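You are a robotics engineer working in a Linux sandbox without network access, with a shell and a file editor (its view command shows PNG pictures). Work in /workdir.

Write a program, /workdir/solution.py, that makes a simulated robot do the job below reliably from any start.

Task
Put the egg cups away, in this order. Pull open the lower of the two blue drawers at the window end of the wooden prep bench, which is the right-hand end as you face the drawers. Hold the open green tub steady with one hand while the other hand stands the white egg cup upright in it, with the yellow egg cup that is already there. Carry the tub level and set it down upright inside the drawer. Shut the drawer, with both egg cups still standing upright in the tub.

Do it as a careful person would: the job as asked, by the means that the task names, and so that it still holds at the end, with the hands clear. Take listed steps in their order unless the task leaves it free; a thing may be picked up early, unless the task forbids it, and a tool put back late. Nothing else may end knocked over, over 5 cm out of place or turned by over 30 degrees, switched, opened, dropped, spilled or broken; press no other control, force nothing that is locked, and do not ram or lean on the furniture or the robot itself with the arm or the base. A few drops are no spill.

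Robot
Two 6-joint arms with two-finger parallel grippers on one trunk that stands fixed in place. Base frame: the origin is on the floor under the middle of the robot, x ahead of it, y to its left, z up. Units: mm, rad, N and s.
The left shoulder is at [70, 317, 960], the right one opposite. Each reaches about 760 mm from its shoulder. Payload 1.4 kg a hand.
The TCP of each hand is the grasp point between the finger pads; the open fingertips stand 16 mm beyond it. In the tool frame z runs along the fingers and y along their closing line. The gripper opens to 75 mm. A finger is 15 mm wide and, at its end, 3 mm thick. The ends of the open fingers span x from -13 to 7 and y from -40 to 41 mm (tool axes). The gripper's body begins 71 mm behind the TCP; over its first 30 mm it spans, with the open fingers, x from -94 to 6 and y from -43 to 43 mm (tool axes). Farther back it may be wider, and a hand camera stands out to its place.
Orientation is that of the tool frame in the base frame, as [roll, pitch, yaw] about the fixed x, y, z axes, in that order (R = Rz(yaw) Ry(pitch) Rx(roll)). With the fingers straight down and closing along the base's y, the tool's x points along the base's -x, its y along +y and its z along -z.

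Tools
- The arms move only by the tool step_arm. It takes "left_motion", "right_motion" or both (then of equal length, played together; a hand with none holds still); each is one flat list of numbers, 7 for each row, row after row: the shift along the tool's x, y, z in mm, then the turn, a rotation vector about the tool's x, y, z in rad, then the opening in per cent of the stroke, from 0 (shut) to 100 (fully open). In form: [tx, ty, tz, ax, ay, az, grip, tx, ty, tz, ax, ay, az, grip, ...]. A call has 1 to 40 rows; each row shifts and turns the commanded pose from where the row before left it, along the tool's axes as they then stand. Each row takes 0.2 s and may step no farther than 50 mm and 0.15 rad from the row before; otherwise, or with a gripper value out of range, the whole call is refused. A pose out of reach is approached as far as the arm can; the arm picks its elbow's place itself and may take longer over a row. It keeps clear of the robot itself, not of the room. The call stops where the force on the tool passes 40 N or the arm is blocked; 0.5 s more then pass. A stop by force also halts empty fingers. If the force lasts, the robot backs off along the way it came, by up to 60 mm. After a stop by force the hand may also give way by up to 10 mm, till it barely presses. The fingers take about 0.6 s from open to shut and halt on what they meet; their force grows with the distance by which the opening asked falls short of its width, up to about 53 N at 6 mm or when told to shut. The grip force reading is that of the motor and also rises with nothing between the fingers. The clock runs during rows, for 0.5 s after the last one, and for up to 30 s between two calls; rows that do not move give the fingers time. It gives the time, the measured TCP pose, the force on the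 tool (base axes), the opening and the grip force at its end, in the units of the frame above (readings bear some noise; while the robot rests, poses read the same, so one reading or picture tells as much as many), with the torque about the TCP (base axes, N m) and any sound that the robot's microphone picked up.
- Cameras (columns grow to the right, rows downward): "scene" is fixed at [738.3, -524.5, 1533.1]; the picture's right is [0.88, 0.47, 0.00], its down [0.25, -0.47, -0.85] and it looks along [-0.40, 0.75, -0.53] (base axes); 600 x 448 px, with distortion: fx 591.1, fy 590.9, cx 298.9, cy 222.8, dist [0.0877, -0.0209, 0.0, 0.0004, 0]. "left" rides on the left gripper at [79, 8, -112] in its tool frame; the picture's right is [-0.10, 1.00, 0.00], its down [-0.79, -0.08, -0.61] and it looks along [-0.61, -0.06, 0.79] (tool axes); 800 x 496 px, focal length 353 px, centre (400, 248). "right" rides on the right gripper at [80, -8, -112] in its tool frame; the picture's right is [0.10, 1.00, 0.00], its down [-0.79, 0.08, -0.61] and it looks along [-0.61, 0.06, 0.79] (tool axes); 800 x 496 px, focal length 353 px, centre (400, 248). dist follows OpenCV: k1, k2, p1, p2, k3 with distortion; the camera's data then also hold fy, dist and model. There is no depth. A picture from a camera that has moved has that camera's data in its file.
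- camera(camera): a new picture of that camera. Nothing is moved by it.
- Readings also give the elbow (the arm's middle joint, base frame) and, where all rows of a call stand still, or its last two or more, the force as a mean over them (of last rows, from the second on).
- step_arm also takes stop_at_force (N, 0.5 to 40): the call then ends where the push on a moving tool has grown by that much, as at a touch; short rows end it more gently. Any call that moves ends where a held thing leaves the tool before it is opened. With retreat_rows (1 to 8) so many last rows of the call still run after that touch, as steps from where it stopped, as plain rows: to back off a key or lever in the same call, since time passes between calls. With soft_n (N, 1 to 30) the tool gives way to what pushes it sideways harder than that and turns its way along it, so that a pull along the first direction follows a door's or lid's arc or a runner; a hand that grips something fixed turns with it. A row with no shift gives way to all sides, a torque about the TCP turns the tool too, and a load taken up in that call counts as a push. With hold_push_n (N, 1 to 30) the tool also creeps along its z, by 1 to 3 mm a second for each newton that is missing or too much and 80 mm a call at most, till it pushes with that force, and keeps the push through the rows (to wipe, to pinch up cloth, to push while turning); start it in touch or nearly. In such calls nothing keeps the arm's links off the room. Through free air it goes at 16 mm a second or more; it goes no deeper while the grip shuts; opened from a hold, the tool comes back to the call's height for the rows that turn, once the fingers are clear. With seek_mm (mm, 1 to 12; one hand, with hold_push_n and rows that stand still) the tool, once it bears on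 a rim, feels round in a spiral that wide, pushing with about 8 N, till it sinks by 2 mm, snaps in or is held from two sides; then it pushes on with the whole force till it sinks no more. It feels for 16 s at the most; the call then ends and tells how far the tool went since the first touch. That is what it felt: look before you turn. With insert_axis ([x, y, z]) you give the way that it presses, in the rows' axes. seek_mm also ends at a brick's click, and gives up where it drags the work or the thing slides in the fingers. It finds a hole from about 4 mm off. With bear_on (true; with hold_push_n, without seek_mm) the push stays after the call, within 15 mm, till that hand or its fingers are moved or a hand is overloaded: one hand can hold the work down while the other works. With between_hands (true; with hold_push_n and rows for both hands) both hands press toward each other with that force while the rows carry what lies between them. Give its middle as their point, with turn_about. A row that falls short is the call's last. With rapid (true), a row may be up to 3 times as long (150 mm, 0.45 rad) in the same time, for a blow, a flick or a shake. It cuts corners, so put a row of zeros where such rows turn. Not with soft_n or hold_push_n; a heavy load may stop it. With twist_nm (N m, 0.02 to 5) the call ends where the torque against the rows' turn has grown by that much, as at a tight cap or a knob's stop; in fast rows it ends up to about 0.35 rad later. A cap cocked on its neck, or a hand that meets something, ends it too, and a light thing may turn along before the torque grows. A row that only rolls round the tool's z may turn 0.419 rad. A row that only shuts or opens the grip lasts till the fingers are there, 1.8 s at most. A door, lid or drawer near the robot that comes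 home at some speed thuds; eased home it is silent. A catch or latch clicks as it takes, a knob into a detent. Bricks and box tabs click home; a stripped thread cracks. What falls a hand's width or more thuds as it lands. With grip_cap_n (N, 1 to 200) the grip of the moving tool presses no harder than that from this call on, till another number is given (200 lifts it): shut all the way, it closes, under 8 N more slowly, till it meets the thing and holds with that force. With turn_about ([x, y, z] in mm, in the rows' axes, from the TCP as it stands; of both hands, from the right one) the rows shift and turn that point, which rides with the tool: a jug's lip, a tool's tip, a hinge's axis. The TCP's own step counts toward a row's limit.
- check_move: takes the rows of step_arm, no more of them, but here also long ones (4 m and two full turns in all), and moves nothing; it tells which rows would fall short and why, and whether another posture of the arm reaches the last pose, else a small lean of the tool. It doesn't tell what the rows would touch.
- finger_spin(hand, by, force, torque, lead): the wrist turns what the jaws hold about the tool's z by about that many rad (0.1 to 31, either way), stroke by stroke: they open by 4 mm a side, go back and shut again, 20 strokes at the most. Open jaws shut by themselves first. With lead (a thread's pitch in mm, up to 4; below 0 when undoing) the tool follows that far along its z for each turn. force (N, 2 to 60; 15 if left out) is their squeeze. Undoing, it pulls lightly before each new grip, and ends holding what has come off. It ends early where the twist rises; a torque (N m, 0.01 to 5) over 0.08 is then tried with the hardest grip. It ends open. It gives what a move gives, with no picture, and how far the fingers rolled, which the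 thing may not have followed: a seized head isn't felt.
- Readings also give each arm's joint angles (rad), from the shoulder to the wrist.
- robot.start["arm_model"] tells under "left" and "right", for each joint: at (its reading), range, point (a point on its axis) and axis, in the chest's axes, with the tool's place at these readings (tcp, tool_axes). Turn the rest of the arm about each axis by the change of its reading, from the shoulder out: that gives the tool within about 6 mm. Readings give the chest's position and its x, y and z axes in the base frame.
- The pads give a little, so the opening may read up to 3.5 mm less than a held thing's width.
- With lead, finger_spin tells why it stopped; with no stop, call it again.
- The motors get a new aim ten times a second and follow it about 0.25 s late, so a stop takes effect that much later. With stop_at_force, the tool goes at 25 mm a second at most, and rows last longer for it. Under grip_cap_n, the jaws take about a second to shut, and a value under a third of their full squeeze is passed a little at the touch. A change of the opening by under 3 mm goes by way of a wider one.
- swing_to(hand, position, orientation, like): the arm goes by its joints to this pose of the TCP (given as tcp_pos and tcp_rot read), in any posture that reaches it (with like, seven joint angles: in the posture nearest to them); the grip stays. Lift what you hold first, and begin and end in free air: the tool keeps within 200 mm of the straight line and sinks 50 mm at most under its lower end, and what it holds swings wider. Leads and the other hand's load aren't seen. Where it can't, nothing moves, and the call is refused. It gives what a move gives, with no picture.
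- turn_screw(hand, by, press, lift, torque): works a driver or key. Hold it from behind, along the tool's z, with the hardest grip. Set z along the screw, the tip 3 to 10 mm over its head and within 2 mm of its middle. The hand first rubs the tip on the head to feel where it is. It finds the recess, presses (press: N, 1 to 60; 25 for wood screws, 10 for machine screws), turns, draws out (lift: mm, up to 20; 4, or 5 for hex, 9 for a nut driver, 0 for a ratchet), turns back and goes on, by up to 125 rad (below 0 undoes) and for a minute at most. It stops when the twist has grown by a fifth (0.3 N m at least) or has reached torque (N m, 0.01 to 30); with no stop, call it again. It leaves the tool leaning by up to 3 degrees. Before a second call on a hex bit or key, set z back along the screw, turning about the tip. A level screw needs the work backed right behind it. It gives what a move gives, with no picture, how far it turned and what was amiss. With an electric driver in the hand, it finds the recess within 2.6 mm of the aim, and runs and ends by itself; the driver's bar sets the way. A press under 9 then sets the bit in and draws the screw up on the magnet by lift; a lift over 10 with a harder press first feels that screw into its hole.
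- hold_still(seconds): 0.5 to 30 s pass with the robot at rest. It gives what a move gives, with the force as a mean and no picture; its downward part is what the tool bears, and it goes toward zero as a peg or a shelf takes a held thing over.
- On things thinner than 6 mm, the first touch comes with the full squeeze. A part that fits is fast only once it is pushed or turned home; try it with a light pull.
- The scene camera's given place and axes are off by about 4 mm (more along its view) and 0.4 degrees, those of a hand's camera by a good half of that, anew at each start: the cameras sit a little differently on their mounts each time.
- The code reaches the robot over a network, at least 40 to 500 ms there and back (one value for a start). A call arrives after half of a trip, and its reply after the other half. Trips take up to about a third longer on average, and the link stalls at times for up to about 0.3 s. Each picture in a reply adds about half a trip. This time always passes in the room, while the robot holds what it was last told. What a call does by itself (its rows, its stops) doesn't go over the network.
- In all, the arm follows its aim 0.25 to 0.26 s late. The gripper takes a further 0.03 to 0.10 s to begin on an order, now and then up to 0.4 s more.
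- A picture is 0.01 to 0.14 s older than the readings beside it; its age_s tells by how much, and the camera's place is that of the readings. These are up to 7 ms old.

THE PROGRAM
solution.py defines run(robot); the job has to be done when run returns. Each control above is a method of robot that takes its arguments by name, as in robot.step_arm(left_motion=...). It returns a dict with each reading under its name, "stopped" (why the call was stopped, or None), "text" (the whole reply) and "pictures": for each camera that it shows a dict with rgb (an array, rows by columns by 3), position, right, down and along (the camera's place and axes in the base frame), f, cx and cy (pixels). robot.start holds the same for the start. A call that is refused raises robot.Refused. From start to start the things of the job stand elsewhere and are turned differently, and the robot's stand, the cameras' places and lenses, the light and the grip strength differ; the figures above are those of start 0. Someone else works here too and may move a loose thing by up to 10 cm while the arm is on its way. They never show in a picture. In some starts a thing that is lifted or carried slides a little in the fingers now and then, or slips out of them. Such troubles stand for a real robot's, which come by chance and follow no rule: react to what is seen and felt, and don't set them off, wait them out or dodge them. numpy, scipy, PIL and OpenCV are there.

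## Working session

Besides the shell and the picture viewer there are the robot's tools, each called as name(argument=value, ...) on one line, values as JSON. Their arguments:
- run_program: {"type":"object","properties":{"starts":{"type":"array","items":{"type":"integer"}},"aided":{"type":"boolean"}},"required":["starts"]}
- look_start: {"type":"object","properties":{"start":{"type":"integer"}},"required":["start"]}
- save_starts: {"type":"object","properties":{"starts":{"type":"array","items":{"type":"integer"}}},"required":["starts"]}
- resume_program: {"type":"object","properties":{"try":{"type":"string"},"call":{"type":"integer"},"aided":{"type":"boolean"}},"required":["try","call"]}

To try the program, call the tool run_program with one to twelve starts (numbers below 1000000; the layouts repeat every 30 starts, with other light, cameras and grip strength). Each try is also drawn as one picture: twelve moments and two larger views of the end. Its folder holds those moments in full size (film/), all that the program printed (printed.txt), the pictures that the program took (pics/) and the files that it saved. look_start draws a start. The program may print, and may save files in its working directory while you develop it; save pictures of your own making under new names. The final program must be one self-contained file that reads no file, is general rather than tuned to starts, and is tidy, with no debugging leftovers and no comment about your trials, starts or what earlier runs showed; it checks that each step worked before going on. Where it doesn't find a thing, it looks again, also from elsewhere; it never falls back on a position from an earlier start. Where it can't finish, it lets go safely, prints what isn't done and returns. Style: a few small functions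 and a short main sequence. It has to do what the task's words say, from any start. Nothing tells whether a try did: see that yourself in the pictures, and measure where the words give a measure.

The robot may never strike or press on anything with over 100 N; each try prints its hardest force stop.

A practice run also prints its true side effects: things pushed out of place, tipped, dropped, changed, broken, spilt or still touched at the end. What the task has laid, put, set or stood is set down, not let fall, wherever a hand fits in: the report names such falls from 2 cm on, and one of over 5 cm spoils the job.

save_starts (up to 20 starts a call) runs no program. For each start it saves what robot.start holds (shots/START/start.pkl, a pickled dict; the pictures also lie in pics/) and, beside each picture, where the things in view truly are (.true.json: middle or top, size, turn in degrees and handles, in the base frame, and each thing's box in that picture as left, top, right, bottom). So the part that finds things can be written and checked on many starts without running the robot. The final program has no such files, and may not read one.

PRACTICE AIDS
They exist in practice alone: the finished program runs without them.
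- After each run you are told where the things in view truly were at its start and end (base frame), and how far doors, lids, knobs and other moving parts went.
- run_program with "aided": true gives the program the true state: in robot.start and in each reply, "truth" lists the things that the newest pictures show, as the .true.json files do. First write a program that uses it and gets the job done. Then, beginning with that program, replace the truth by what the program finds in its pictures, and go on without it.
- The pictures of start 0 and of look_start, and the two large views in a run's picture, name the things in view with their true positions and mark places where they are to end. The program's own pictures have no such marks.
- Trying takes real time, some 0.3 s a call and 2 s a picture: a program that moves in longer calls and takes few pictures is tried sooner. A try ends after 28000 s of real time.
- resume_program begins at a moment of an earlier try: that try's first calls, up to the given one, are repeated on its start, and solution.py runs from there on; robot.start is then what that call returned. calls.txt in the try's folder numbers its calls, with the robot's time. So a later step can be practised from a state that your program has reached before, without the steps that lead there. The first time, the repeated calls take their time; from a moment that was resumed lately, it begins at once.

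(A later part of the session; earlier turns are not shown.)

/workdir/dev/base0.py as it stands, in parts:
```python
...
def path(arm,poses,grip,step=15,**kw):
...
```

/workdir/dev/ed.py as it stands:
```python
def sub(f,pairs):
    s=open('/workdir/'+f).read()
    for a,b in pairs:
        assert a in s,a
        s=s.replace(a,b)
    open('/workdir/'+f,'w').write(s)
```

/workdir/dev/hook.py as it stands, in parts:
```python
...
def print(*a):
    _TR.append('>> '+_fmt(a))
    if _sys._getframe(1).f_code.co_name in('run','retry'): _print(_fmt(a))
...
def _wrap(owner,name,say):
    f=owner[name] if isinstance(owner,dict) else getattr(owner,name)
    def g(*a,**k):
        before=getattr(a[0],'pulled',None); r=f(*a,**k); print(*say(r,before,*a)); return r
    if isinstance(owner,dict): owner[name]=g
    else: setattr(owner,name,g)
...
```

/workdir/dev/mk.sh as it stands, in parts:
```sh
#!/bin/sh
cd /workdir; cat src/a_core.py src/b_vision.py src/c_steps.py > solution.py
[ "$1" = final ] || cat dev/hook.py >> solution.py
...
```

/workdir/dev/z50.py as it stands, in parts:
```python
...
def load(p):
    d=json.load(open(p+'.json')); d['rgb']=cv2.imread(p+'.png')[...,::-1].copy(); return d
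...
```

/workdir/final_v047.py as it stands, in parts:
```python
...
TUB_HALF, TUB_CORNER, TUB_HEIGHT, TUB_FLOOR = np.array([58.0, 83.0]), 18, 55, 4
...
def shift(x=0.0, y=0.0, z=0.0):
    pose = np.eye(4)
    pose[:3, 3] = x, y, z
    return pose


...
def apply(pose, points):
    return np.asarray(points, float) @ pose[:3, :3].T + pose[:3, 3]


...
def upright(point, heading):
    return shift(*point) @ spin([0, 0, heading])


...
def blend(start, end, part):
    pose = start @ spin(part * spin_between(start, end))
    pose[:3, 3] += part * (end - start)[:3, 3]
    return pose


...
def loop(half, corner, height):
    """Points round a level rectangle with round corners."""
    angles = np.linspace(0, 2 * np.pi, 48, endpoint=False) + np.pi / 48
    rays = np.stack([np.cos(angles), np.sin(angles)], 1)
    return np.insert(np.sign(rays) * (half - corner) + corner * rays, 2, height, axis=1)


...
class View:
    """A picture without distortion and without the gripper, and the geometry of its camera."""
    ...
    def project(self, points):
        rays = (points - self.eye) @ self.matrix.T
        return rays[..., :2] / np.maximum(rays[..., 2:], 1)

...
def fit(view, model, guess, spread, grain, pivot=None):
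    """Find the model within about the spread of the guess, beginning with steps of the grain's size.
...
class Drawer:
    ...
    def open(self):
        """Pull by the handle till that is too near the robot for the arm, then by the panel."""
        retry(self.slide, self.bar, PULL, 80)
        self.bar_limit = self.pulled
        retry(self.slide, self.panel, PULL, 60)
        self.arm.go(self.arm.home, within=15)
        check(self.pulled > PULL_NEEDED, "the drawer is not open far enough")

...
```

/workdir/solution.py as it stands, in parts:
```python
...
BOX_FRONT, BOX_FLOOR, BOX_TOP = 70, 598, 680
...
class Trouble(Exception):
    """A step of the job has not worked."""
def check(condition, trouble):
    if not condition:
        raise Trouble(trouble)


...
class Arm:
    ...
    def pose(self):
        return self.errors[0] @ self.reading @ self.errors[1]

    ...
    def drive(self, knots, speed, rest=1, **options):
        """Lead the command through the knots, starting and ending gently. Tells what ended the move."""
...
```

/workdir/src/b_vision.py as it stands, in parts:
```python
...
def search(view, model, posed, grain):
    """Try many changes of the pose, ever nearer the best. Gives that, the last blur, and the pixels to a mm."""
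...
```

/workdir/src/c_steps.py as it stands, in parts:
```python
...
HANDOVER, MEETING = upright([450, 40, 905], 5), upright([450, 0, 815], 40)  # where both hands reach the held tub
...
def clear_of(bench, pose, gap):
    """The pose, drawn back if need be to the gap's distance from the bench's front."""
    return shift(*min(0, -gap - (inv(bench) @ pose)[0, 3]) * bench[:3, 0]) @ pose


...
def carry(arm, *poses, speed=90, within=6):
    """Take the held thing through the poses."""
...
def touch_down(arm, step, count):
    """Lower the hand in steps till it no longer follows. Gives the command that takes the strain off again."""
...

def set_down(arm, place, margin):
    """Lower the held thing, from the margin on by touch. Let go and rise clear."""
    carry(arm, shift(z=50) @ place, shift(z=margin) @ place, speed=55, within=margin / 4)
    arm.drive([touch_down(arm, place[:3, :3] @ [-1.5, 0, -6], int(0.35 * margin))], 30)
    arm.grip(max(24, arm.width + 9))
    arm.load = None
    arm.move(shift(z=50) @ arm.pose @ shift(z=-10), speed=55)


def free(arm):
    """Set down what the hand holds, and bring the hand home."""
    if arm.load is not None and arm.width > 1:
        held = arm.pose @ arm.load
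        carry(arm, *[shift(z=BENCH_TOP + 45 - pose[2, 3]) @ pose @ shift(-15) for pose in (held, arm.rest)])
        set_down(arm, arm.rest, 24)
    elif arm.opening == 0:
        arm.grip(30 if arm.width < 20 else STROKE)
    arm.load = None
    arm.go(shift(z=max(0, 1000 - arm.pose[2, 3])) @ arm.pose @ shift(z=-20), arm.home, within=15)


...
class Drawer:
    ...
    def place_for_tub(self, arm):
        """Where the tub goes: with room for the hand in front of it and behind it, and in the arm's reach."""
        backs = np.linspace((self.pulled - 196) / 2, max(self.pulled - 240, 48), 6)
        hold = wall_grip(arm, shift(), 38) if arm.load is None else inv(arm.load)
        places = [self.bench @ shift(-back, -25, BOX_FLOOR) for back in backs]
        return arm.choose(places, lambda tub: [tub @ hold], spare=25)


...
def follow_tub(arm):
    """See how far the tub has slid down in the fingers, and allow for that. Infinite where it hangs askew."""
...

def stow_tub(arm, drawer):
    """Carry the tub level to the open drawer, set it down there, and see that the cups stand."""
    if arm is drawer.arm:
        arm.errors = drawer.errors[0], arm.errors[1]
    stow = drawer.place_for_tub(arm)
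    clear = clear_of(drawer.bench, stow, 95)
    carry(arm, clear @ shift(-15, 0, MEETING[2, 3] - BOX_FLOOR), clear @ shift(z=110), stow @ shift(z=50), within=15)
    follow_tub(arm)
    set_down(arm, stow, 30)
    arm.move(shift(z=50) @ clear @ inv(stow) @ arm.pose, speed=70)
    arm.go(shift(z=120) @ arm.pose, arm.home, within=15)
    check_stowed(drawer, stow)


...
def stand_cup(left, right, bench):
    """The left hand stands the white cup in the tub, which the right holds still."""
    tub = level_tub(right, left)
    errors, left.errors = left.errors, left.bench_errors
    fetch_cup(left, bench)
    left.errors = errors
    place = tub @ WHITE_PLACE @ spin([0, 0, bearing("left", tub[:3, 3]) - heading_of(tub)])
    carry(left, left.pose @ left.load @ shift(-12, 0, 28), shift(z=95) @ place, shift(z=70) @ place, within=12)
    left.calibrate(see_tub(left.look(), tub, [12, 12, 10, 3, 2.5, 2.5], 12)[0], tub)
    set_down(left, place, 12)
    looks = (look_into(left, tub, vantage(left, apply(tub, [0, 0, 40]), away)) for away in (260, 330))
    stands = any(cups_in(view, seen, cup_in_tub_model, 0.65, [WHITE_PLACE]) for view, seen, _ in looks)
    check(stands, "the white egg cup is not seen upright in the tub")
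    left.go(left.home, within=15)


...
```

```bash
cd /workdir; cat > dev/z62.py <<'EOF'
import sys,glob,pickle,numpy as np,cv2
sys.path.insert(0,'/workdir'); 
import final_v047 as S
from final_v047 import *
from multiprocessing import Pool
np.set_printoptions(precision=0,suppress=True,linewidth=200)
class FA: pass
def mkview(pic,info,cam):
    pic=dict(pic); pic['rgb']=cv2.imdecode(pic['rgb'],1)
    a=FA(); l=info['last']; a.reading=shift(*l[cam+'_tcp_pos']); a.reading[:3,:3]=Rotation.from_euler('xyz',l[cam+'_tcp_rot']).as_matrix()
    a.pose=info['corr']@a.reading; a.width=l[cam+'_gripper_width']
    return View(pic,a),a,pic
def job(d):
    out=[]
    L=pickle.load(open(d,'rb'))
    try: bench=blend(L[0][3]['fits'][0][4][1],L[1][3]['fits'][0][4][1],0.5)
    except Exception: return out
    for name,cam,pic,info in L:
        if 'follow_tub<stow_tub' in name and info.get('truth') and info.get('fits'):
            T={t['name']:t for t in info['truth'] if 'centre' in t}
            dr=T.get('fourth lower bench drawer from the left'); tub=T.get('laundry pod tub')
            if not dr or not tub: continue
            ax=-np.array(dr['axis']); ax/=np.linalg.norm(ax); head=np.degrees(np.arctan2(ax[1],ax[0]))
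            org=np.array(dr['centre'])+ax*(dr['now']-220.6); org[2]=0
            B=upright(org,head); tc=apply(inv(B),tub['centre'])-[0,0,27.5]
            seen=info['fits'][0][4][0]; guess=info['fits'][0][1]
            v,a,pic=mkview(pic,info,cam)
            r=[]
            for mask in (0,1):
                if mask:
                    shell=np.vstack([loop(TUB_HALF+5,TUB_CORNER,z) for z in (-3,TUB_HEIGHT+3)])
                    cv2.fillConvexPoly(v.log,cv2.convexHull(np.int32(v.project(apply(seen,shell)))),[np.nan]*3)
                sb,lv,m=fit(v,bench_model,bench,[18,18,10,3,3,3],14)
                r+=[m,(inv(sb)@seen)[:3,3]-tc]
            out.append('%s head %3.0f believed-true %s | q %.2f err %s | masked q %.2f err %s'%(d.split('/')[1],head,(inv(bench)@seen)[:3,3]-tc,*r))
    return out
if __name__=='__main__':
    with Pool(8) as p:
        for o in p.map(job,sorted(glob.glob('runs/0[2-9]*/log.pkl'))):
            for l in o: print(l)
EOF
nproc; OMP_NUM_THREADS=1 python dev/z62.py
```

```text
2
024_start97 head  -0 believed-true [  4. -10.  -2.] | q 0.19 err [  5. -19.  -6.] | masked q 0.21 err [  5. -19.  -6.]
027_start97 head  -0 believed-true [  41. -123. -814.] | q 0.00 err [  41. -123. -814.] | masked q 0.00 err [  41. -123. -814.]
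028_start97 head  -0 believed-true [  43. -131. -815.] | q 0.00 err [  43. -131. -815.] | masked q 0.00 err [  43. -131. -815.]
029_start120 head  45 believed-true [-8. 12.  5.] | q 0.24 err [-2. 20. 25.] | masked q 0.23 err [ 7. -6. -4.]
029_start121 head  -0 believed-true [ 5. -7.  2.] | q 0.18 err [ 4. -8.  0.] | masked q 0.20 err [ 4. -8.  0.]
029_start124 head  -0 believed-true [  4. -11.  -7.] | q 0.15 err [  6. -10.  -2.] | masked q 0.17 err [  6. -11.  -2.]
029_start127 head  -0 believed-true [ 5. -9. -1.] | q 0.16 err [  4. -17.  -4.] | masked q 0.18 err [  4. -17.  -4.]
029_start131 head  45 believed-true [-8.  4.  4.] | q 0.26 err [-16.  -2.  30.] | masked q 0.20 err [ -1. -14.  -1.]
029_start133 head  45 believed-true [-4.  8.  7.] | q 0.10 err [-9. 11. 45.] | masked q 0.13 err [3. 6. 6.]
029_start134 head  45 believed-true [1. 2. 8.] | q 0.17 err [  3. -10.  -6.] | masked q 0.17 err [  3. -10.  -6.]
029_start137 head  -0 believed-true [  4. -11.   2.] | q 0.14 err [  3. -10.   0.] | masked q 0.15 err [ 3. -9.  1.]
029_start139 head  -0 believed-true [ -2. -16.   1.] | q 0.26 err [ -6.  -3. -21.] | masked q 0.17 err [ 2. -8.  1.]
029_start141 head  -0 believed-true [ 0. -1. -3.] | q 0.15 err [ 6. -1. -0.] | masked q 0.16 err [ 6. -1. -0.]
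029_start142 head  -0 believed-true [  3. -12.   2.] | q 0.18 err [  3. -16.   2.] | masked q 0.20 err [  3. -16.   2.]
029_start149 head  -0 believed-true [-11. -13.   3.] | q 0.28 err [-33. -19.  -8.] | masked q 0.14 err [-6. -9.  6.]
033_start133 head  45 believed-true [-9. 10.  7.] | q 0.40 err [-35. -15.  -9.] | masked q 0.12 err [-2. 10.  5.]
033_start150 head  45 believed-true [-1. 10.  4.] | q 0.18 err [ 8. -7. -6.] | masked q 0.21 err [ 8. -7. -6.]
033_start151 head  -0 believed-true [ 4. -7. -1.] | q 0.17 err [ 4. -8. -1.] | masked q 0.19 err [ 4. -8. -1.]
033_start152 head  -0 believed-true [-3. -9.  1.] | q 0.14 err [ 6. -5.  2.] | masked q 0.15 err [ 6. -5.  2.]
033_start157 head  -0 believed-true [  6. -19.   1.] | q 0.14 err [ 4. -7.  2.] | masked q 0.17 err [  4. -14.  -2.]
033_start159 head  -0 believed-true [  2. -10.  -1.] | q 0.18 err [  3. -10.  -0.] | masked q 0.21 err [  3. -10.  -0.]
033_start163 head  45 believed-true [-9.  7.  6.] | q 0.14 err [3. 0. 4.] | masked q 0.16 err [3. 0. 4.]
033_start169 head  -0 believed-true [-1. -6. -3.] | q 0.16 err [ 5. -6. -1.] | masked q 0.17 err [ 5. -6. -1.]
036_start153 head  -0 believed-true [-5. -2.  1.] | q 0.16 err [ 5. -2.  1.] | masked q 0.17 err [ 5. -2.  1.]
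036_start154 head  -0 believed-true [  3. -12.  -4.] | q 0.15 err [ 4. -9. -0.] | masked q 0.16 err [ 4. -9. -0.]
036_start155 head  45 believed-true [-4.  5.  1.] | q 0.16 err [ 5. -9. -1.] | masked q 0.18 err [ 5. -9. -1.]
036_start156 head  -0 believed-true [  3. -11.  -3.] | q 0.13 err [  3. -12.  -1.] | masked q 0.14 err [  3. -12.  -1.]
036_start158 head  -0 believed-true [ 0. -9.  0.] | q 0.23 err [16. -2.  4.] | masked q 0.21 err [  5. -17.  -5.]
036_start160 head  -0 believed-true [  2. -12.  -5.] | q 0.16 err [  3. -14.  -1.] | masked q 0.18 err [  3. -14.  -1.]
036_start161 head  45 believed-true [-0.  4.  4.] | q 0.25 err [-6.  6. 26.] | masked q 0.19 err [ 2. -5. -3.]
036_start162 head  -0 believed-true [ 5. -5. -1.] | q 0.14 err [ 4. -9. -0.] | masked q 0.16 err [ 4. -9. -0.]
036_start164 head  45 believed-true [ 5. -0. 11.] | q 0.12 err [7. 6. 7.] | masked q 0.12 err [-5.  1.  4.]
036_start165 head  -0 believed-true [ 5. -9. -5.] | q 0.14 err [ -5.  -1. -27.] | masked q 0.15 err [ 7. -8. -1.]
036_start166 head  -0 believed-true [ 2. -4. -3.] | q 0.15 err [ 7. -2. -0.] | masked q 0.16 err [ 7. -2. -0.]
036_start167 head  -0 believed-true [ 4. -2. -2.] | q 0.17 err [ 4. -2. -0.] | masked q 0.20 err [ 4. -2. -0.]
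037_start170 head  -0 believed-true [ 1. -9. -2.] | q 0.17 err [ 6. -2.  0.] | masked q 0.18 err [ 6. -2.  0.]
037_start172 head  -0 believed-true [ 3. -4.  2.] | q 0.19 err [  4. -10.   0.] | masked q 0.22 err [  4. -10.   0.]
037_start173 head  -0 believed-true [ -4. -10.   4.] | q 0.13 err [ 7. -9. 18.] | masked q 0.14 err [ -0. -10.  -1.]
037_start174 head  -0 believed-true [-4. -6. -2.] | q 0.19 err [ 4. -6. -0.] | masked q 0.20 err [ 4. -6. -0.]
037_start175 head  -0 believed-true [ 0. -6. -7.] | q 0.11 err [  5. -11.  -0.] | masked q 0.12 err [  5. -11.  -0.]
037_start176 head  45 believed-true [ 6. 12.  5.] | q 0.21 err [  7. -17.  -5.] | masked q 0.23 err [  7. -17.  -5.]
037_start177 head  -0 believed-true [ 2. -5. -1.] | q 0.19 err [ 6. -9.  0.] | masked q 0.22 err [ 6. -9.  0.]
037_start178 head  -0 believed-true [-2. -5.  2.] | q 0.21 err [-20.  -5. -19.] | masked q 0.17 err [  3. -12.  -0.]
037_start179 head  -0 believed-true [-5. -7. -4.] | q 0.16 err [  4. -13.  -4.] | masked q 0.17 err [  4. -13.  -5.]
037_start191 head  45 believed-true [1. 1. 2.] | q 0.22 err [-8.  7. 43.] | masked q 0.17 err [  3. -10.  -6.]
037_start221 head  45 believed-true [3. 4. 4.] | q 0.24 err [-16.   6.  25.] | masked q 0.19 err [ 2. -7. -4.]
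040_start178 head  -0 believed-true [-4.  0.  2.] | q 0.16 err [  1. -10.   1.] | masked q 0.18 err [  1. -10.   1.]
040_start185 head  45 believed-true [-2.  3.  6.] | q 0.14 err [ 1. -8.  3.] | masked q 0.16 err [ 1. -8.  3.]
040_start194 head  45 believed-true [ 5.  8. 10.] | q 0.10 err [11.  2. 22.] | masked q 0.16 err [4. 2. 1.]
040_start199 head  -0 believed-true [-1. -2. -1.] | q 0.16 err [ 5. -2. -1.] | masked q 0.17 err [ 5. -2. -1.]
040_start229 head  -0 believed-true [-3. -5.  2.] | q 0.13 err [ 1. -4.  1.] | masked q 0.13 err [ 1. -4.  1.]
040_start321 head  -0 believed-true [ 3. -7. -4.] | q 0.21 err [36. -8.  5.] | masked q 0.17 err [ 8. -4. -1.]
040_start351 head  -0 believed-true [ 0. -5. -2.] | q 0.14 err [ 5. -3. -1.] | masked q 0.15 err [ 5. -3. -1.]
040_start381 head  -0 believed-true [ 1. -5. -1.] | q 0.14 err [ 5. -0.  0.] | masked q 0.15 err [ 5. -0.  0.]
043_start1025 head  45 believed-true [2. 2. 5.] | q 0.27 err [-22. -25.  -6.] | masked q 0.15 err [ 3. -9.  1.]
043_start151 head  -0 believed-true [ 3. -5. -0.] | q 0.18 err [ 4. -4. -0.] | masked q 0.19 err [ 4. -4. -0.]
044_start191 head  45 believed-true [ 143.  171. -893.] | q 0.00 err [ 143.  171. -893.] | masked q 0.00 err [ 143.  171. -893.]
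046_start420 head  45 believed-true [ 1. 12.  5.] | q 0.15 err [6. 3. 2.] | masked q 0.17 err [6. 3. 2.]
046_start425 head  45 believed-true [3. 8. 4.] | q 0.28 err [-24.   8. -11.] | masked q 0.15 err [ 5. -5.  2.]
046_start428 head  -0 believed-true [ -6. -12.  -4.] | q 0.22 err [14. -4.  4.] | masked q 0.20 err [  4. -15.  -4.]
046_start431 head  45 believed-true [-1.  2.  2.] | q 0.19 err [ 3. -9. -4.] | masked q 0.22 err [ 3. -9. -4.]
046_start432 head  -0 believed-true [ 10. -14.   4.] | q 0.30 err [-18.  -6. -17.] | masked q 0.15 err [  3. -13.  -0.]
046_start434 head  45 believed-true [2. 1. 7.] | q 0.22 err [24. 22.  6.] | masked q 0.16 err [ 6. -3. -1.]
046_start437 head  -0 believed-true [ 4. -9.  1.] | q 0.15 err [ 5. -8.  0.] | masked q 0.18 err [ 5. -8.  0.]
046_start439 head  -0 believed-true [-0. -7.  0.] | q 0.12 err [ 4. -1. -1.] | masked q 0.13 err [ 4. -1. -1.]
046_start441 head  -0 believed-true [ 2. -7. -3.] | q 0.16 err [ 7. -1.  1.] | masked q 0.14 err [ 6.  1. -0.]
046_start446 head  45 believed-true [13.  9.  3.] | q 0.26 err [  5. -10.  41.] | masked q 0.18 err [  6. -16.  -6.]
046_start461 head  45 believed-true [-0.  0.  5.] | q 0.18 err [  1. -10.  -3.] | masked q 0.20 err [  1. -10.  -3.]
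055_start2023 head  45 believed-true [ 2.  2. 10.] | q 0.13 err [5. 5. 8.] | masked q 0.13 err [4. 6. 8.]
```

```bash
cd /workdir; cat > dev/z63.py <<'EOF'
import glob,re,numpy as np
res={}
for f in sorted(glob.glob('runs/0[2-9]*/trace.txt')):
    T=open(f).read().split('\n'); z0=None; last=None; slid=None
    for l in T:
        if l.startswith('>> slid'): slid=l.split()[2]
        m=re.search(r'#\d+ \S+ (\w) (\S+) \[ *(-?\d+) +(-?\d+) +(-?\d+)\]',l)
        if not m: continue
        z=int(m[5]); name=m[2]
        if 'carry<set_down' in name: z0=z; n=0
        elif name.startswith('touch_down<set_down'): last=z; who=name.split('<')[2]; n+=1
        elif name.startswith('set_down') and last is not None:
            margin={'stow_tub':30,'stand_cup':12,'free':24}.get(who,0)
            res.setdefault(who,[]).append((margin-(z0-last),f.split('/')[1],n,slid)); last=None
for k,v in res.items():
    v.sort(); print(k,len(v),[x[0] for x in v]); print('  top',v[-6:])
EOF
python dev/z63.py; grep -c "slid inf" runs/0[2-9]*/trace.txt | grep -v ":0"
```

```text
stand_cup 69 [-6, -5, -5, -5, -5, -5, -4, -4, -4, -4, -4, -4, -4, -4, -4, -4, -4, -4, -4, -4, -4, -4, -4, -3, -3, -3, -3, -3, -3, -3, -3, -3, -3, -3, -3, -3, -3, -3, -3, -3, -2, -2, -2, -2, -2, -2, -2, -1, -1, 1, 1, 1, 1, 1, 1, 1, 2, 2, 2, 2, 2, 2, 2, 4, 4, 4, 7, 9, 14]
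  top [(4, '029_start141', 3, '-0.97'), (4, '040_start351', 3, '0.29'), (4, '046_start441', 3, '0.33'), (7, '036_start162', 2, '-2.15'), (9, '027_start97', 2, '-0.62'), (14, '036_start153', 1, '-2.59')]
stow_tub 69 [-11, -5, -4, -4, -4, -3, -3, -3, -3, -2, -2, -2, -2, -2, -2, -2, -2, -2, -2, -1, -1, -1, 0, 0, 1, 1, 1, 1, 1, 2, 2, 2, 2, 2, 2, 2, 3, 4, 4, 4, 4, 4, 4, 5, 5, 5, 5, 5, 5, 5, 7, 7, 7, 8, 8, 8, 8, 9, 10, 10, 10, 14, 14, 15, 15, 18, 21, 21, 23]
  top [(15, '029_start134', 4, '0.48'), (15, '029_start149', 4, '6.93'), (18, '033_start133', 4, '9.90'), (21, '029_start133', 3, '4.70'), (21, '044_start191', 3, '3.21'), (23, '036_start164', 3, '5.17')]
free 2 [2, 22]
  top [(2, '037_start171', 6, '-0.94'), (22, '043_start191', 2, '3.51')]
runs/025_start97/trace.txt:2
runs/027_start97/trace.txt:2
runs/028_start97/trace.txt:2
```

```bash
cd /workdir; cp -r src dev/src_049; cat dev/ed.py; python - <<'EOF'
import sys; sys.path.insert(0,'dev')
from ed import sub
sub('src/c_steps.py',[
('''def set_down(arm, place, margin):
    """Lower the held thing, from the margin on by touch. Let go and rise clear."""
    carry(arm, shift(z=50) @ place, shift(z=margin) @ place, speed=55, within=margin / 4)
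    arm.drive([touch_down(arm, place[:3, :3] @ [-1.5, 0, -6], int(0.35 * margin))], 30)
''','''def lower(arm, place, margin):
    """Bring the held thing down to the margin over the place. Tells whether it has got there."""
    carry(arm, shift(z=50) @ place, shift(z=margin) @ place, speed=55, within=margin / 4)
    return (arm.pose @ arm.load - place)[2, 3] < margin + 11


def set_down(arm, steps):
    """Lower the held thing the rest of the way by touch. Let go and rise clear."""
    arm.drive([touch_down(arm, (arm.pose @ arm.load)[:3, :3] @ [-1.5, 0, -6], steps)], 30)
'''),
('''        set_down(arm, arm.rest, 24)
''','''        lower(arm, arm.rest, 24)
        set_down(arm, 8)
'''),
('''        backs = np.linspace((self.pulled - 196) / 2, max(self.pulled - 240, 48), 6)
''','''        backs = np.linspace((self.pulled - 196) / 2, max(self.pulled - 250, 48), 6)
'''),
('''lambda tub: [tub @ hold], spare=25)''','''lambda tub: [tub @ hold], spare=12)'''),
('''def stow_tub(arm, drawer):
''','''def lower_tub(arm, entry, place):
    """Bring the tub from the entry down to the place, or further in if the hand meets the drawer's front."""
    for stow in place, place @ shift(25):
        carry(arm, stow @ shift(z=72), speed=55)
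        follow_tub(arm)
        if lower(arm, stow, 30):
            return stow
        carry(arm, entry)
    raise Trouble("the hand meets the drawer on its way down")


def stow_tub(arm, drawer):
'''),
('''    stow = drawer.place_for_tub(arm)
    clear = clear_of(drawer.bench, stow, 95)
    carry(arm, clear @ shift(-15, 0, MEETING[2, 3] - BOX_FLOOR), clear @ shift(z=110), stow @ shift(z=50), within=15)
    follow_tub(arm)
    set_down(arm, stow, 30)
''','''    place = drawer.place_for_tub(arm)
    clear = clear_of(drawer.bench, place, 95)
    entry = clear @ shift(z=100)
    carry(arm, clear @ shift(-15, 0, MEETING[2, 3] - BOX_FLOOR), entry, within=15)
    stow = lower_tub(arm, entry, place)
    set_down(arm, 10)
'''),
('''    set_down(left, place, 12)
''','''    check(lower(left, place, 12), "the white egg cup has met something on its way down")
    set_down(left, 4)
'''),
])
EOF
cat >> dev/hook.py <<'EOF'
_wrap(globals(),'lower',lambda r,b,arm,place,m:('down',bool(r),(inv(place)@arm.pose@arm.load)[:3,3]))
_wrap(Drawer,'place_for_tub',lambda r,b,d,arm:('place',(inv(d.bench)@r)[:3,3],float(d.pulled)))
EOF
sh dev/mk.sh; python -m pyflakes solution.py
```

```text
def sub(f,pairs):
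    s=open('/workdir/'+f).read()
    for a,b in pairs:
        assert a in s,a
        s=s.replace(a,b)
    open('/workdir/'+f,'w').write(s)
python3.13: No module named pyflakes
```

run_program(starts=[2023,133,163,194,191,150,172,151,185,29], aided=true)

```text
start 2023: the program ran to its end; ended at 295 s after 122 calls; force stops 0; side effects: none; picture: runs/056_start2023/film.png
truly, at the start (base frame, mm): fourth lower bench drawer from the left middle [610.0, 538.0, 619.0], slid to 0.0 (shut 0.0, open 405.0); egg cup middle [486.0, 626.0, 898.0], turned 172.0 degrees; laundry pod tub middle [495.0, 453.0, 907.0], turned 135.0 degrees; pod tub top [495.0, 453.0, 884.0], turned 135.0 degrees; egg cup middle [523.0, 445.0, 902.0], turned 135.0 degrees; third upper bench drawer from the left middle [304.0, 845.0, 754.0], slid to 0.0 (shut 0.0, open 405.0); egg middle [486.0, 793.0, 913.0], turned -39.0 degrees; egg middle [536.0, 744.0, 913.0], turned -37.0 degrees; third lower bench drawer from the left middle [303.0, 845.0, 619.0], slid to -0.0 (shut 0.0, open 405.0)
truly, at the end (base frame, mm): fourth lower bench drawer from the left middle [610.0, 538.0, 619.0], slid to -0.0 (shut 0.0, open 405.0)
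truly, parts that move: fourth lower bench drawer from the left slides from 0 (shut) to 405 (open) mm: 0 at the start, 0 to 348.3 on the way, -0 at the end; third upper bench drawer from the left slides from 0 (shut) to 405 (open) mm: 0 at the start, 0 to 0 on the way, 0 at the end; third lower bench drawer from the left slides from 0 (shut) to 405 (open) mm: -0 at the start, -0 to -0 on the way, -0 at the end; fourth upper bench drawer from the left slides from 0 (shut) to 405 (open) mm: 0 at the start, 0 to 0 on the way, 0 at the end

start 133: the program ran to its end; ended at 296 s after 128 calls; force stops 0; side effects: none; picture: runs/056_start133/film.png
truly, at the start (base frame, mm): fourth lower bench drawer from the left middle [610.0, 538.0, 619.0], slid to 0.0 (shut 0.0, open 405.0); egg cup middle [486.0, 626.0, 898.0], turned 172.0 degrees; laundry pod tub middle [497.0, 460.0, 907.0], turned 135.0 degrees; egg cup middle [525.0, 450.0, 902.0], turned 135.0 degrees; third upper bench drawer from the left middle [304.0, 845.0, 754.0], slid to 0.0 (shut 0.0, open 405.0); egg middle [486.0, 793.0, 913.0], turned -39.0 degrees; egg middle [536.0, 744.0, 913.0], turned -37.0 degrees; third lower bench drawer from the left middle [303.0, 845.0, 619.0], slid to -0.0 (shut 0.0, open 405.0)
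truly, at the end (base frame, mm): fourth lower bench drawer from the left middle [610.0, 538.0, 619.0], slid to -0.0 (shut 0.0, open 405.0)
truly, parts that move: fourth lower bench drawer from the left slides from 0 (shut) to 405 (open) mm: 0 at the start, 0 to 351.7 on the way, -0 at the end; third upper bench drawer from the left slides from 0 (shut) to 405 (open) mm: 0 at the start, 0 to 0 on the way, 0 at the end; third lower bench drawer from the left slides from 0 (shut) to 405 (open) mm: -0 at the start, -0 to -0 on the way, -0 at the end; fourth upper bench drawer from the left slides from 0 (shut) to 405 (open) mm: 0 at the start, 0 to 0 on the way, 0 at the end

start 163: the program ran to its end; ended at 308 s after 134 calls; force stops 0; side effects: none; picture: runs/056_start163/film.png
truly, at the start (base frame, mm): fourth lower bench drawer from the left middle [610.0, 538.0, 619.0], slid to 0.0 (shut 0.0, open 405.0); egg cup middle [486.0, 626.0, 898.0], turned 172.0 degrees; laundry pod tub middle [495.0, 453.0, 907.0], turned 135.0 degrees; pod tub top [495.0, 453.0, 884.0], turned 135.0 degrees; egg cup middle [523.0, 445.0, 902.0], turned 135.0 degrees; third upper bench drawer from the left middle [304.0, 845.0, 754.0], slid to 0.0 (shut 0.0, open 405.0); egg middle [486.0, 793.0, 913.0], turned -39.0 degrees; egg middle [536.0, 744.0, 913.0], turned -37.0 degrees; third lower bench drawer from the left middle [303.0, 845.0, 619.0], slid to -0.0 (shut 0.0, open 405.0)
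truly, at the end (base frame, mm): fourth lower bench drawer from the left middle [610.0, 538.0, 619.0], slid to -0.0 (shut 0.0, open 405.0)
truly, parts that move: fourth lower bench drawer from the left slides from 0 (shut) to 405 (open) mm: 0 at the start, 0 to 347.3 on the way, -0 at the end; third upper bench drawer from the left slides from 0 (shut) to 405 (open) mm: 0 at the start, 0 to 0 on the way, 0 at the end; third lower bench drawer from the left slides from 0 (shut) to 405 (open) mm: -0 at the start, -0 to -0 on the way, -0 at the end; fourth upper bench drawer from the left slides from 0 (shut) to 405 (open) mm: 0 at the start, 0 to 0 on the way, 0 at the end
Trying again: the white egg cup is not where it was

start 194: the program ran to its end; ended at 349 s after 145 calls; force stops 0; side effects: none; picture: runs/056_start194/film.png
truly, at the start (base frame, mm): fourth lower bench drawer from the left middle [575.0, 503.0, 619.0], slid to 0.0 (shut 0.0, open 405.0); egg cup middle [477.0, 556.0, 898.0], turned -39.0 degrees; laundry pod tub middle [460.0, 417.0, 907.0], turned 135.0 degrees; pod tub top [460.0, 417.0, 884.0], turned 135.0 degrees; third upper bench drawer from the left middle [268.0, 810.0, 754.0], slid to 0.0 (shut 0.0, open 405.0); egg cup middle [488.0, 410.0, 902.0], turned 135.0 degrees; egg middle [451.0, 758.0, 913.0], turned -39.0 degrees; egg middle [500.0, 708.0, 913.0], turned -37.0 degrees; third lower bench drawer from the left middle [268.0, 810.0, 619.0], slid to -0.0 (shut 0.0, open 405.0); orange half middle [378.0, 884.0, 911.0], turned 135.0 degrees; egg middle [490.0, 797.0, 913.0], turned -30.0 degrees; water measure middle [569.0, 648.0, 918.0], turned 135.0 degrees; egg tray middle [516.0,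 771.0, 888.0], turned 135.0 degrees; egg middle [539.0, 748.0, 913.0], turned -41.0 degrees; fourth upper bench drawer from the left middle [575.0, 503.0, 754.0], slid to 0.0 (shut 0.0, open 405.0); orange half middle [309.0, 952.0, 911.0], turned 135.0 degrees
truly, at the end (base frame, mm): fourth lower bench drawer from the left middle [575.0, 503.0, 619.0], slid to -0.0 (shut 0.0, open 405.0)
truly, parts that move: fourth lower bench drawer from the left slides from 0 (shut) to 405 (open) mm: 0 at the start, 0 to 330.7 on the way, -0 at the end; third upper bench drawer from the left slides from 0 (shut) to 405 (open) mm: 0 at the start, 0 to 0 on the way, 0 at the end; third lower bench drawer from the left slides from 0 (shut) to 405 (open) mm: -0 at the start, -0 to -0 on the way, -0 at the end; fourth upper bench drawer from the left slides from 0 (shut) to 405 (open) mm: 0 at the start, 0 to 0 on the way, 0 at the end
Trying again: the tub has slid in the fingers

start 191: the program ran to its end; ended at 321 s after 142 calls; force stops 0; side effects: none; picture: runs/056_start191/film.png
truly, at the start (base frame, mm): fourth lower bench drawer from the left middle [681.0, 467.0, 619.0], slid to 0.0 (shut 0.0, open 405.0); egg cup middle [458.0, 583.0, 898.0], turned 92.0 degrees; laundry pod tub middle [566.0, 382.0, 907.0], turned 135.0 degrees; pod tub top [566.0, 382.0, 884.0], turned 135.0 degrees; third upper bench drawer from the left middle [374.0, 775.0, 754.0], slid to 0.0 (shut 0.0, open 405.0); third lower bench drawer from the left middle [374.0, 774.0, 619.0], slid to -0.0 (shut 0.0, open 405.0); egg middle [557.0, 723.0, 913.0], turned -39.0 degrees; orange half middle [484.0, 849.0, 911.0], turned 135.0 degrees
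truly, at the end (base frame, mm): fourth lower bench drawer from the left middle [681.0, 467.0, 619.0], slid to 0.0 (shut 0.0, open 405.0)
truly, parts that move: fourth lower bench drawer from the left slides from 0 (shut) to 405 (open) mm: 0 at the start, 0 to 377.7 on the way, 0 at the end; third upper bench drawer from the left slides from 0 (shut) to 405 (open) mm: 0 at the start, 0 to 0 on the way, 0 at the end; third lower bench drawer from the left slides from 0 (shut) to 405 (open) mm: -0 at the start, -0 to -0 on the way, -0 at the end; fourth upper bench drawer from the left slides from 0 (shut) to 405 (open) mm: 0 at the start, 0 to 0 on the way, 0 at the end
Trying again: an egg cup had fallen over in the tub

start 150: the program ran to its end; ended at 312 s after 137 calls; force stops 0; side effects: none; picture: runs/056_start150/film.png
truly, at the start (base frame, mm): fourth lower bench drawer from the left middle [646.0, 503.0, 619.0], slid to 0.0 (shut 0.0, open 405.0); egg cup middle [516.0, 639.0, 898.0], turned 95.0 degrees; laundry pod tub middle [530.0, 417.0, 907.0], turned 135.0 degrees; pod tub top [530.0, 417.0, 884.0], turned 135.0 degrees; third upper bench drawer from the left middle [339.0, 810.0, 754.0], slid to 0.0 (shut 0.0, open 405.0); egg cup middle [559.0, 410.0, 902.0], turned 135.0 degrees; third lower bench drawer from the left middle [339.0, 810.0, 619.0], slid to -0.0 (shut 0.0, open 405.0); egg middle [522.0, 758.0, 913.0], turned -39.0 degrees; egg middle [571.0, 708.0, 913.0], turned -37.0 degrees
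truly, at the end (base frame, mm): fourth lower bench drawer from the left middle [646.0, 503.0, 619.0], slid to 0.0 (shut 0.0, open 405.0)
truly, parts that move: fourth lower bench drawer from the left slides from 0 (shut) to 405 (open) mm: 0 at the start, 0 to 372.1 on the way, 0 at the end; third upper bench drawer from the left slides from 0 (shut) to 405 (open) mm: 0 at the start, 0 to 0 on the way, 0 at the end; third lower bench drawer from the left slides from 0 (shut) to 405 (open) mm: -0 at the start, -0 to -0 on the way, -0 at the end; fourth upper bench drawer from the left slides from 0 (shut) to 405 (open) mm: 0 at the start, 0 to 0 on the way, 0 at the end
Trying again: the white egg cup is not where it was

start 172: the program ran to its end; ended at 263 s after 109 calls; force stops 0; side effects: none; picture: runs/056_start172/film.png
truly, at the start (base frame, mm): fourth lower bench drawer from the left middle [712.0, -51.0, 619.0], slid to 0.0 (shut 0.0, open 405.0); egg cup middle [678.0, 206.0, 898.0], turned -90.0 degrees; laundry pod tub middle [570.0, -30.0, 907.0], turned 90.0 degrees; pod tub top [570.0, -30.0, 884.0], turned 90.0 degrees; egg cup middle [585.0, -55.0, 902.0], turned 90.0 degrees; third upper bench drawer from the left middle [713.0, 383.0, 754.0], slid to 0.0 (shut 0.0, open 405.0); egg middle [805.0, 217.0, 913.0], turned -84.0 degrees; third lower bench drawer from the left middle [712.0, 383.0, 619.0], slid to -0.0 (shut 0.0, open 405.0); fourth upper bench drawer from the left middle [713.0, -51.0, 754.0], slid to 0.0 (shut 0.0, open 405.0); egg middle [805.0, 147.0, 913.0], turned -82.0 degrees; orange half middle [842.0, 358.0, 911.0], turned 90.0 degrees
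truly, at the end (base frame, mm): fourth lower bench drawer from the left middle [712.0, -51.0, 619.0], slid to 0.3 (shut 0.0, open 405.0); egg cup middle [733.0, -23.0, 620.0], turned -169.0 degrees; laundry pod tub middle [730.0, -69.0, 625.0], turned 88.0 degrees
truly, parts that move: fourth lower bench drawer from the left slides from 0 (shut) to 405 (open) mm: 0 at the start, 0 to 293.7 on the way, 0.3 at the end; third upper bench drawer from the left slides from 0 (shut) to 405 (open) mm: 0 at the start, 0 to 0 on the way, 0 at the end; third lower bench drawer from the left slides from 0 (shut) to 405 (open) mm: -0 at the start, -0 to -0 on the way, -0 at the end; fourth upper bench drawer from the left slides from 0 (shut) to 405 (open) mm: 0 at the start, 0 to 0 on the way, 0 at the end

start 151: the program ran to its end; ended at 263 s after 107 calls; force stops 0; side effects: none; picture: runs/056_start151/film.png
truly, at the start (base frame, mm): fourth lower bench drawer from the left middle [712.0, -151.0, 619.0], slid to 0.0 (shut 0.0, open 405.0); egg cup middle [534.0, 141.0, 898.0], turned -120.0 degrees; laundry pod tub middle [570.0, -130.0, 907.0], turned 90.0 degrees; pod tub top [570.0, -130.0, 884.0], turned 90.0 degrees; egg cup middle [585.0, -155.0, 902.0], turned 90.0 degrees; third upper bench drawer from the left middle [713.0, 283.0, 754.0], slid to 0.0 (shut 0.0, open 405.0); fourth upper bench drawer from the left middle [713.0, -151.0, 754.0], slid to 0.0 (shut 0.0, open 405.0); third lower bench drawer from the left middle [712.0, 283.0, 619.0], slid to -0.0 (shut 0.0, open 405.0); orange half middle [842.0, 258.0, 911.0], turned 90.0 degrees; egg middle [805.0, 117.0, 913.0], turned -84.0 degrees
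truly, at the end (base frame, mm): fourth lower bench drawer from the left middle [712.0, -151.0, 619.0], slid to -0.0 (shut 0.0, open 405.0); egg cup middle [731.0, -122.0, 620.0], turned 170.0 degrees; laundry pod tub middle [733.0, -167.0, 625.0], turned 89.0 degrees
truly, parts that move: fourth lower bench drawer from the left slides from 0 (shut) to 405 (open) mm: 0 at the start, 0 to 295 on the way, -0 at the end; third upper bench drawer from the left slides from 0 (shut) to 405 (open) mm: 0 at the start, 0 to 0 on the way, 0 at the end; fourth upper bench drawer from the left slides from 0 (shut) to 405 (open) mm: 0 at the start, 0 to 0 on the way, 0 at the end; third lower bench drawer from the left slides from 0 (shut) to 405 (open) mm: -0 at the start, -0 to -0 on the way, -0 at the end

start 185: the program ran to its end; ended at 287 s after 128 calls; force stops 0; side effects: none; picture: runs/056_start185/film.png
truly, at the start (base frame, mm): fourth lower bench drawer from the left middle [610.0, 467.0, 619.0], slid to 0.0 (shut 0.0, open 405.0); egg cup middle [447.0, 564.0, 898.0], turned 121.0 degrees; laundry pod tub middle [495.0, 382.0, 907.0], turned 135.0 degrees; pod tub top [495.0, 382.0, 884.0], turned 135.0 degrees; third upper bench drawer from the left middle [304.0, 775.0, 754.0], slid to 0.0 (shut 0.0, open 405.0); egg middle [486.0, 723.0, 913.0], turned -39.0 degrees; third lower bench drawer from the left middle [303.0, 774.0, 619.0], slid to -0.0 (shut 0.0, open 405.0); orange half middle [413.0, 849.0, 911.0], turned 135.0 degrees; egg middle [536.0, 673.0, 913.0], turned -37.0 degrees; egg cup middle [523.0, 375.0, 902.0], turned 135.0 degrees; orange half middle [344.0, 917.0, 911.0], turned 135.0 degrees; egg middle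 [525.0, 761.0, 913.0], turned -30.0 degrees; egg tray middle [552.0, 735.0, 888.0], turned 135.0 degrees; small board middle [403.0, 912.0, 887.0], turned 135.0 degrees; juice glass middle [247.0, 984.0, 928.0], turned 135.0 degrees
truly, at the end (base frame, mm): fourth lower bench drawer from the left middle [610.0, 467.0, 619.0], slid to -0.0 (shut 0.0, open 405.0); water measure middle [604.0, 612.0, 918.0], turned 135.0 degrees; egg middle [536.0, 673.0, 913.0], turned -37.0 degrees; fourth upper bench drawer from the left middle [611.0, 468.0, 754.0], slid to 0.0 (shut 0.0, open 405.0)
truly, parts that move: fourth lower bench drawer from the left slides from 0 (shut) to 405 (open) mm: 0 at the start, 0 to 362.5 on the way, -0 at the end; third upper bench drawer from the left slides from 0 (shut) to 405 (open) mm: 0 at the start, 0 to 0 on the way, 0 at the end; third lower bench drawer from the left slides from 0 (shut) to 405 (open) mm: -0 at the start, -0 to -0 on the way, -0 at the end; fourth upper bench drawer from the left slides from 0 (shut) to 405 (open) mm: 0 at the start, 0 to 0 on the way, 0 at the end

start 29: the program ran to its end; ended at 257 s after 113 calls; force stops 0; side effects: none; picture: runs/056_start29/film.png
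truly, at the start (base frame, mm): fourth lower bench drawer from the left middle [812.0, -151.0, 619.0], slid to 0.0 (shut 0.0, open 405.0); egg cup middle [648.0, 78.0, 898.0], turned 73.0 degrees; laundry pod tub middle [670.0, -130.0, 907.0], turned 90.0 degrees; pod tub top [670.0, -130.0, 884.0], turned 90.0 degrees; egg cup middle [685.0, -155.0, 902.0], turned 90.0 degrees; third upper bench drawer from the left middle [813.0, 283.0, 754.0], slid to 0.0 (shut 0.0, open 405.0)
truly, at the end (base frame, mm): fourth lower bench drawer from the left middle [812.0, -151.0, 619.0], slid to 0.2 (shut 0.0, open 405.0); egg cup middle [868.0, -130.0, 620.0], turned 18.0 degrees; laundry pod tub middle [873.0, -173.0, 625.0], turned 90.0 degrees
truly, parts that move: fourth lower bench drawer from the left slides from 0 (shut) to 405 (open) mm: 0 at the start, 0 to 367.3 on the way, 0.2 at the end; third upper bench drawer from the left slides from 0 (shut) to 405 (open) mm: 0 at the start, 0 to 0 on the way, 0 at the end; fourth upper bench drawer from the left slides from 0 (shut) to 405 (open) mm: 0 at the start, 0 to 0 on the way, 0 at the end
```

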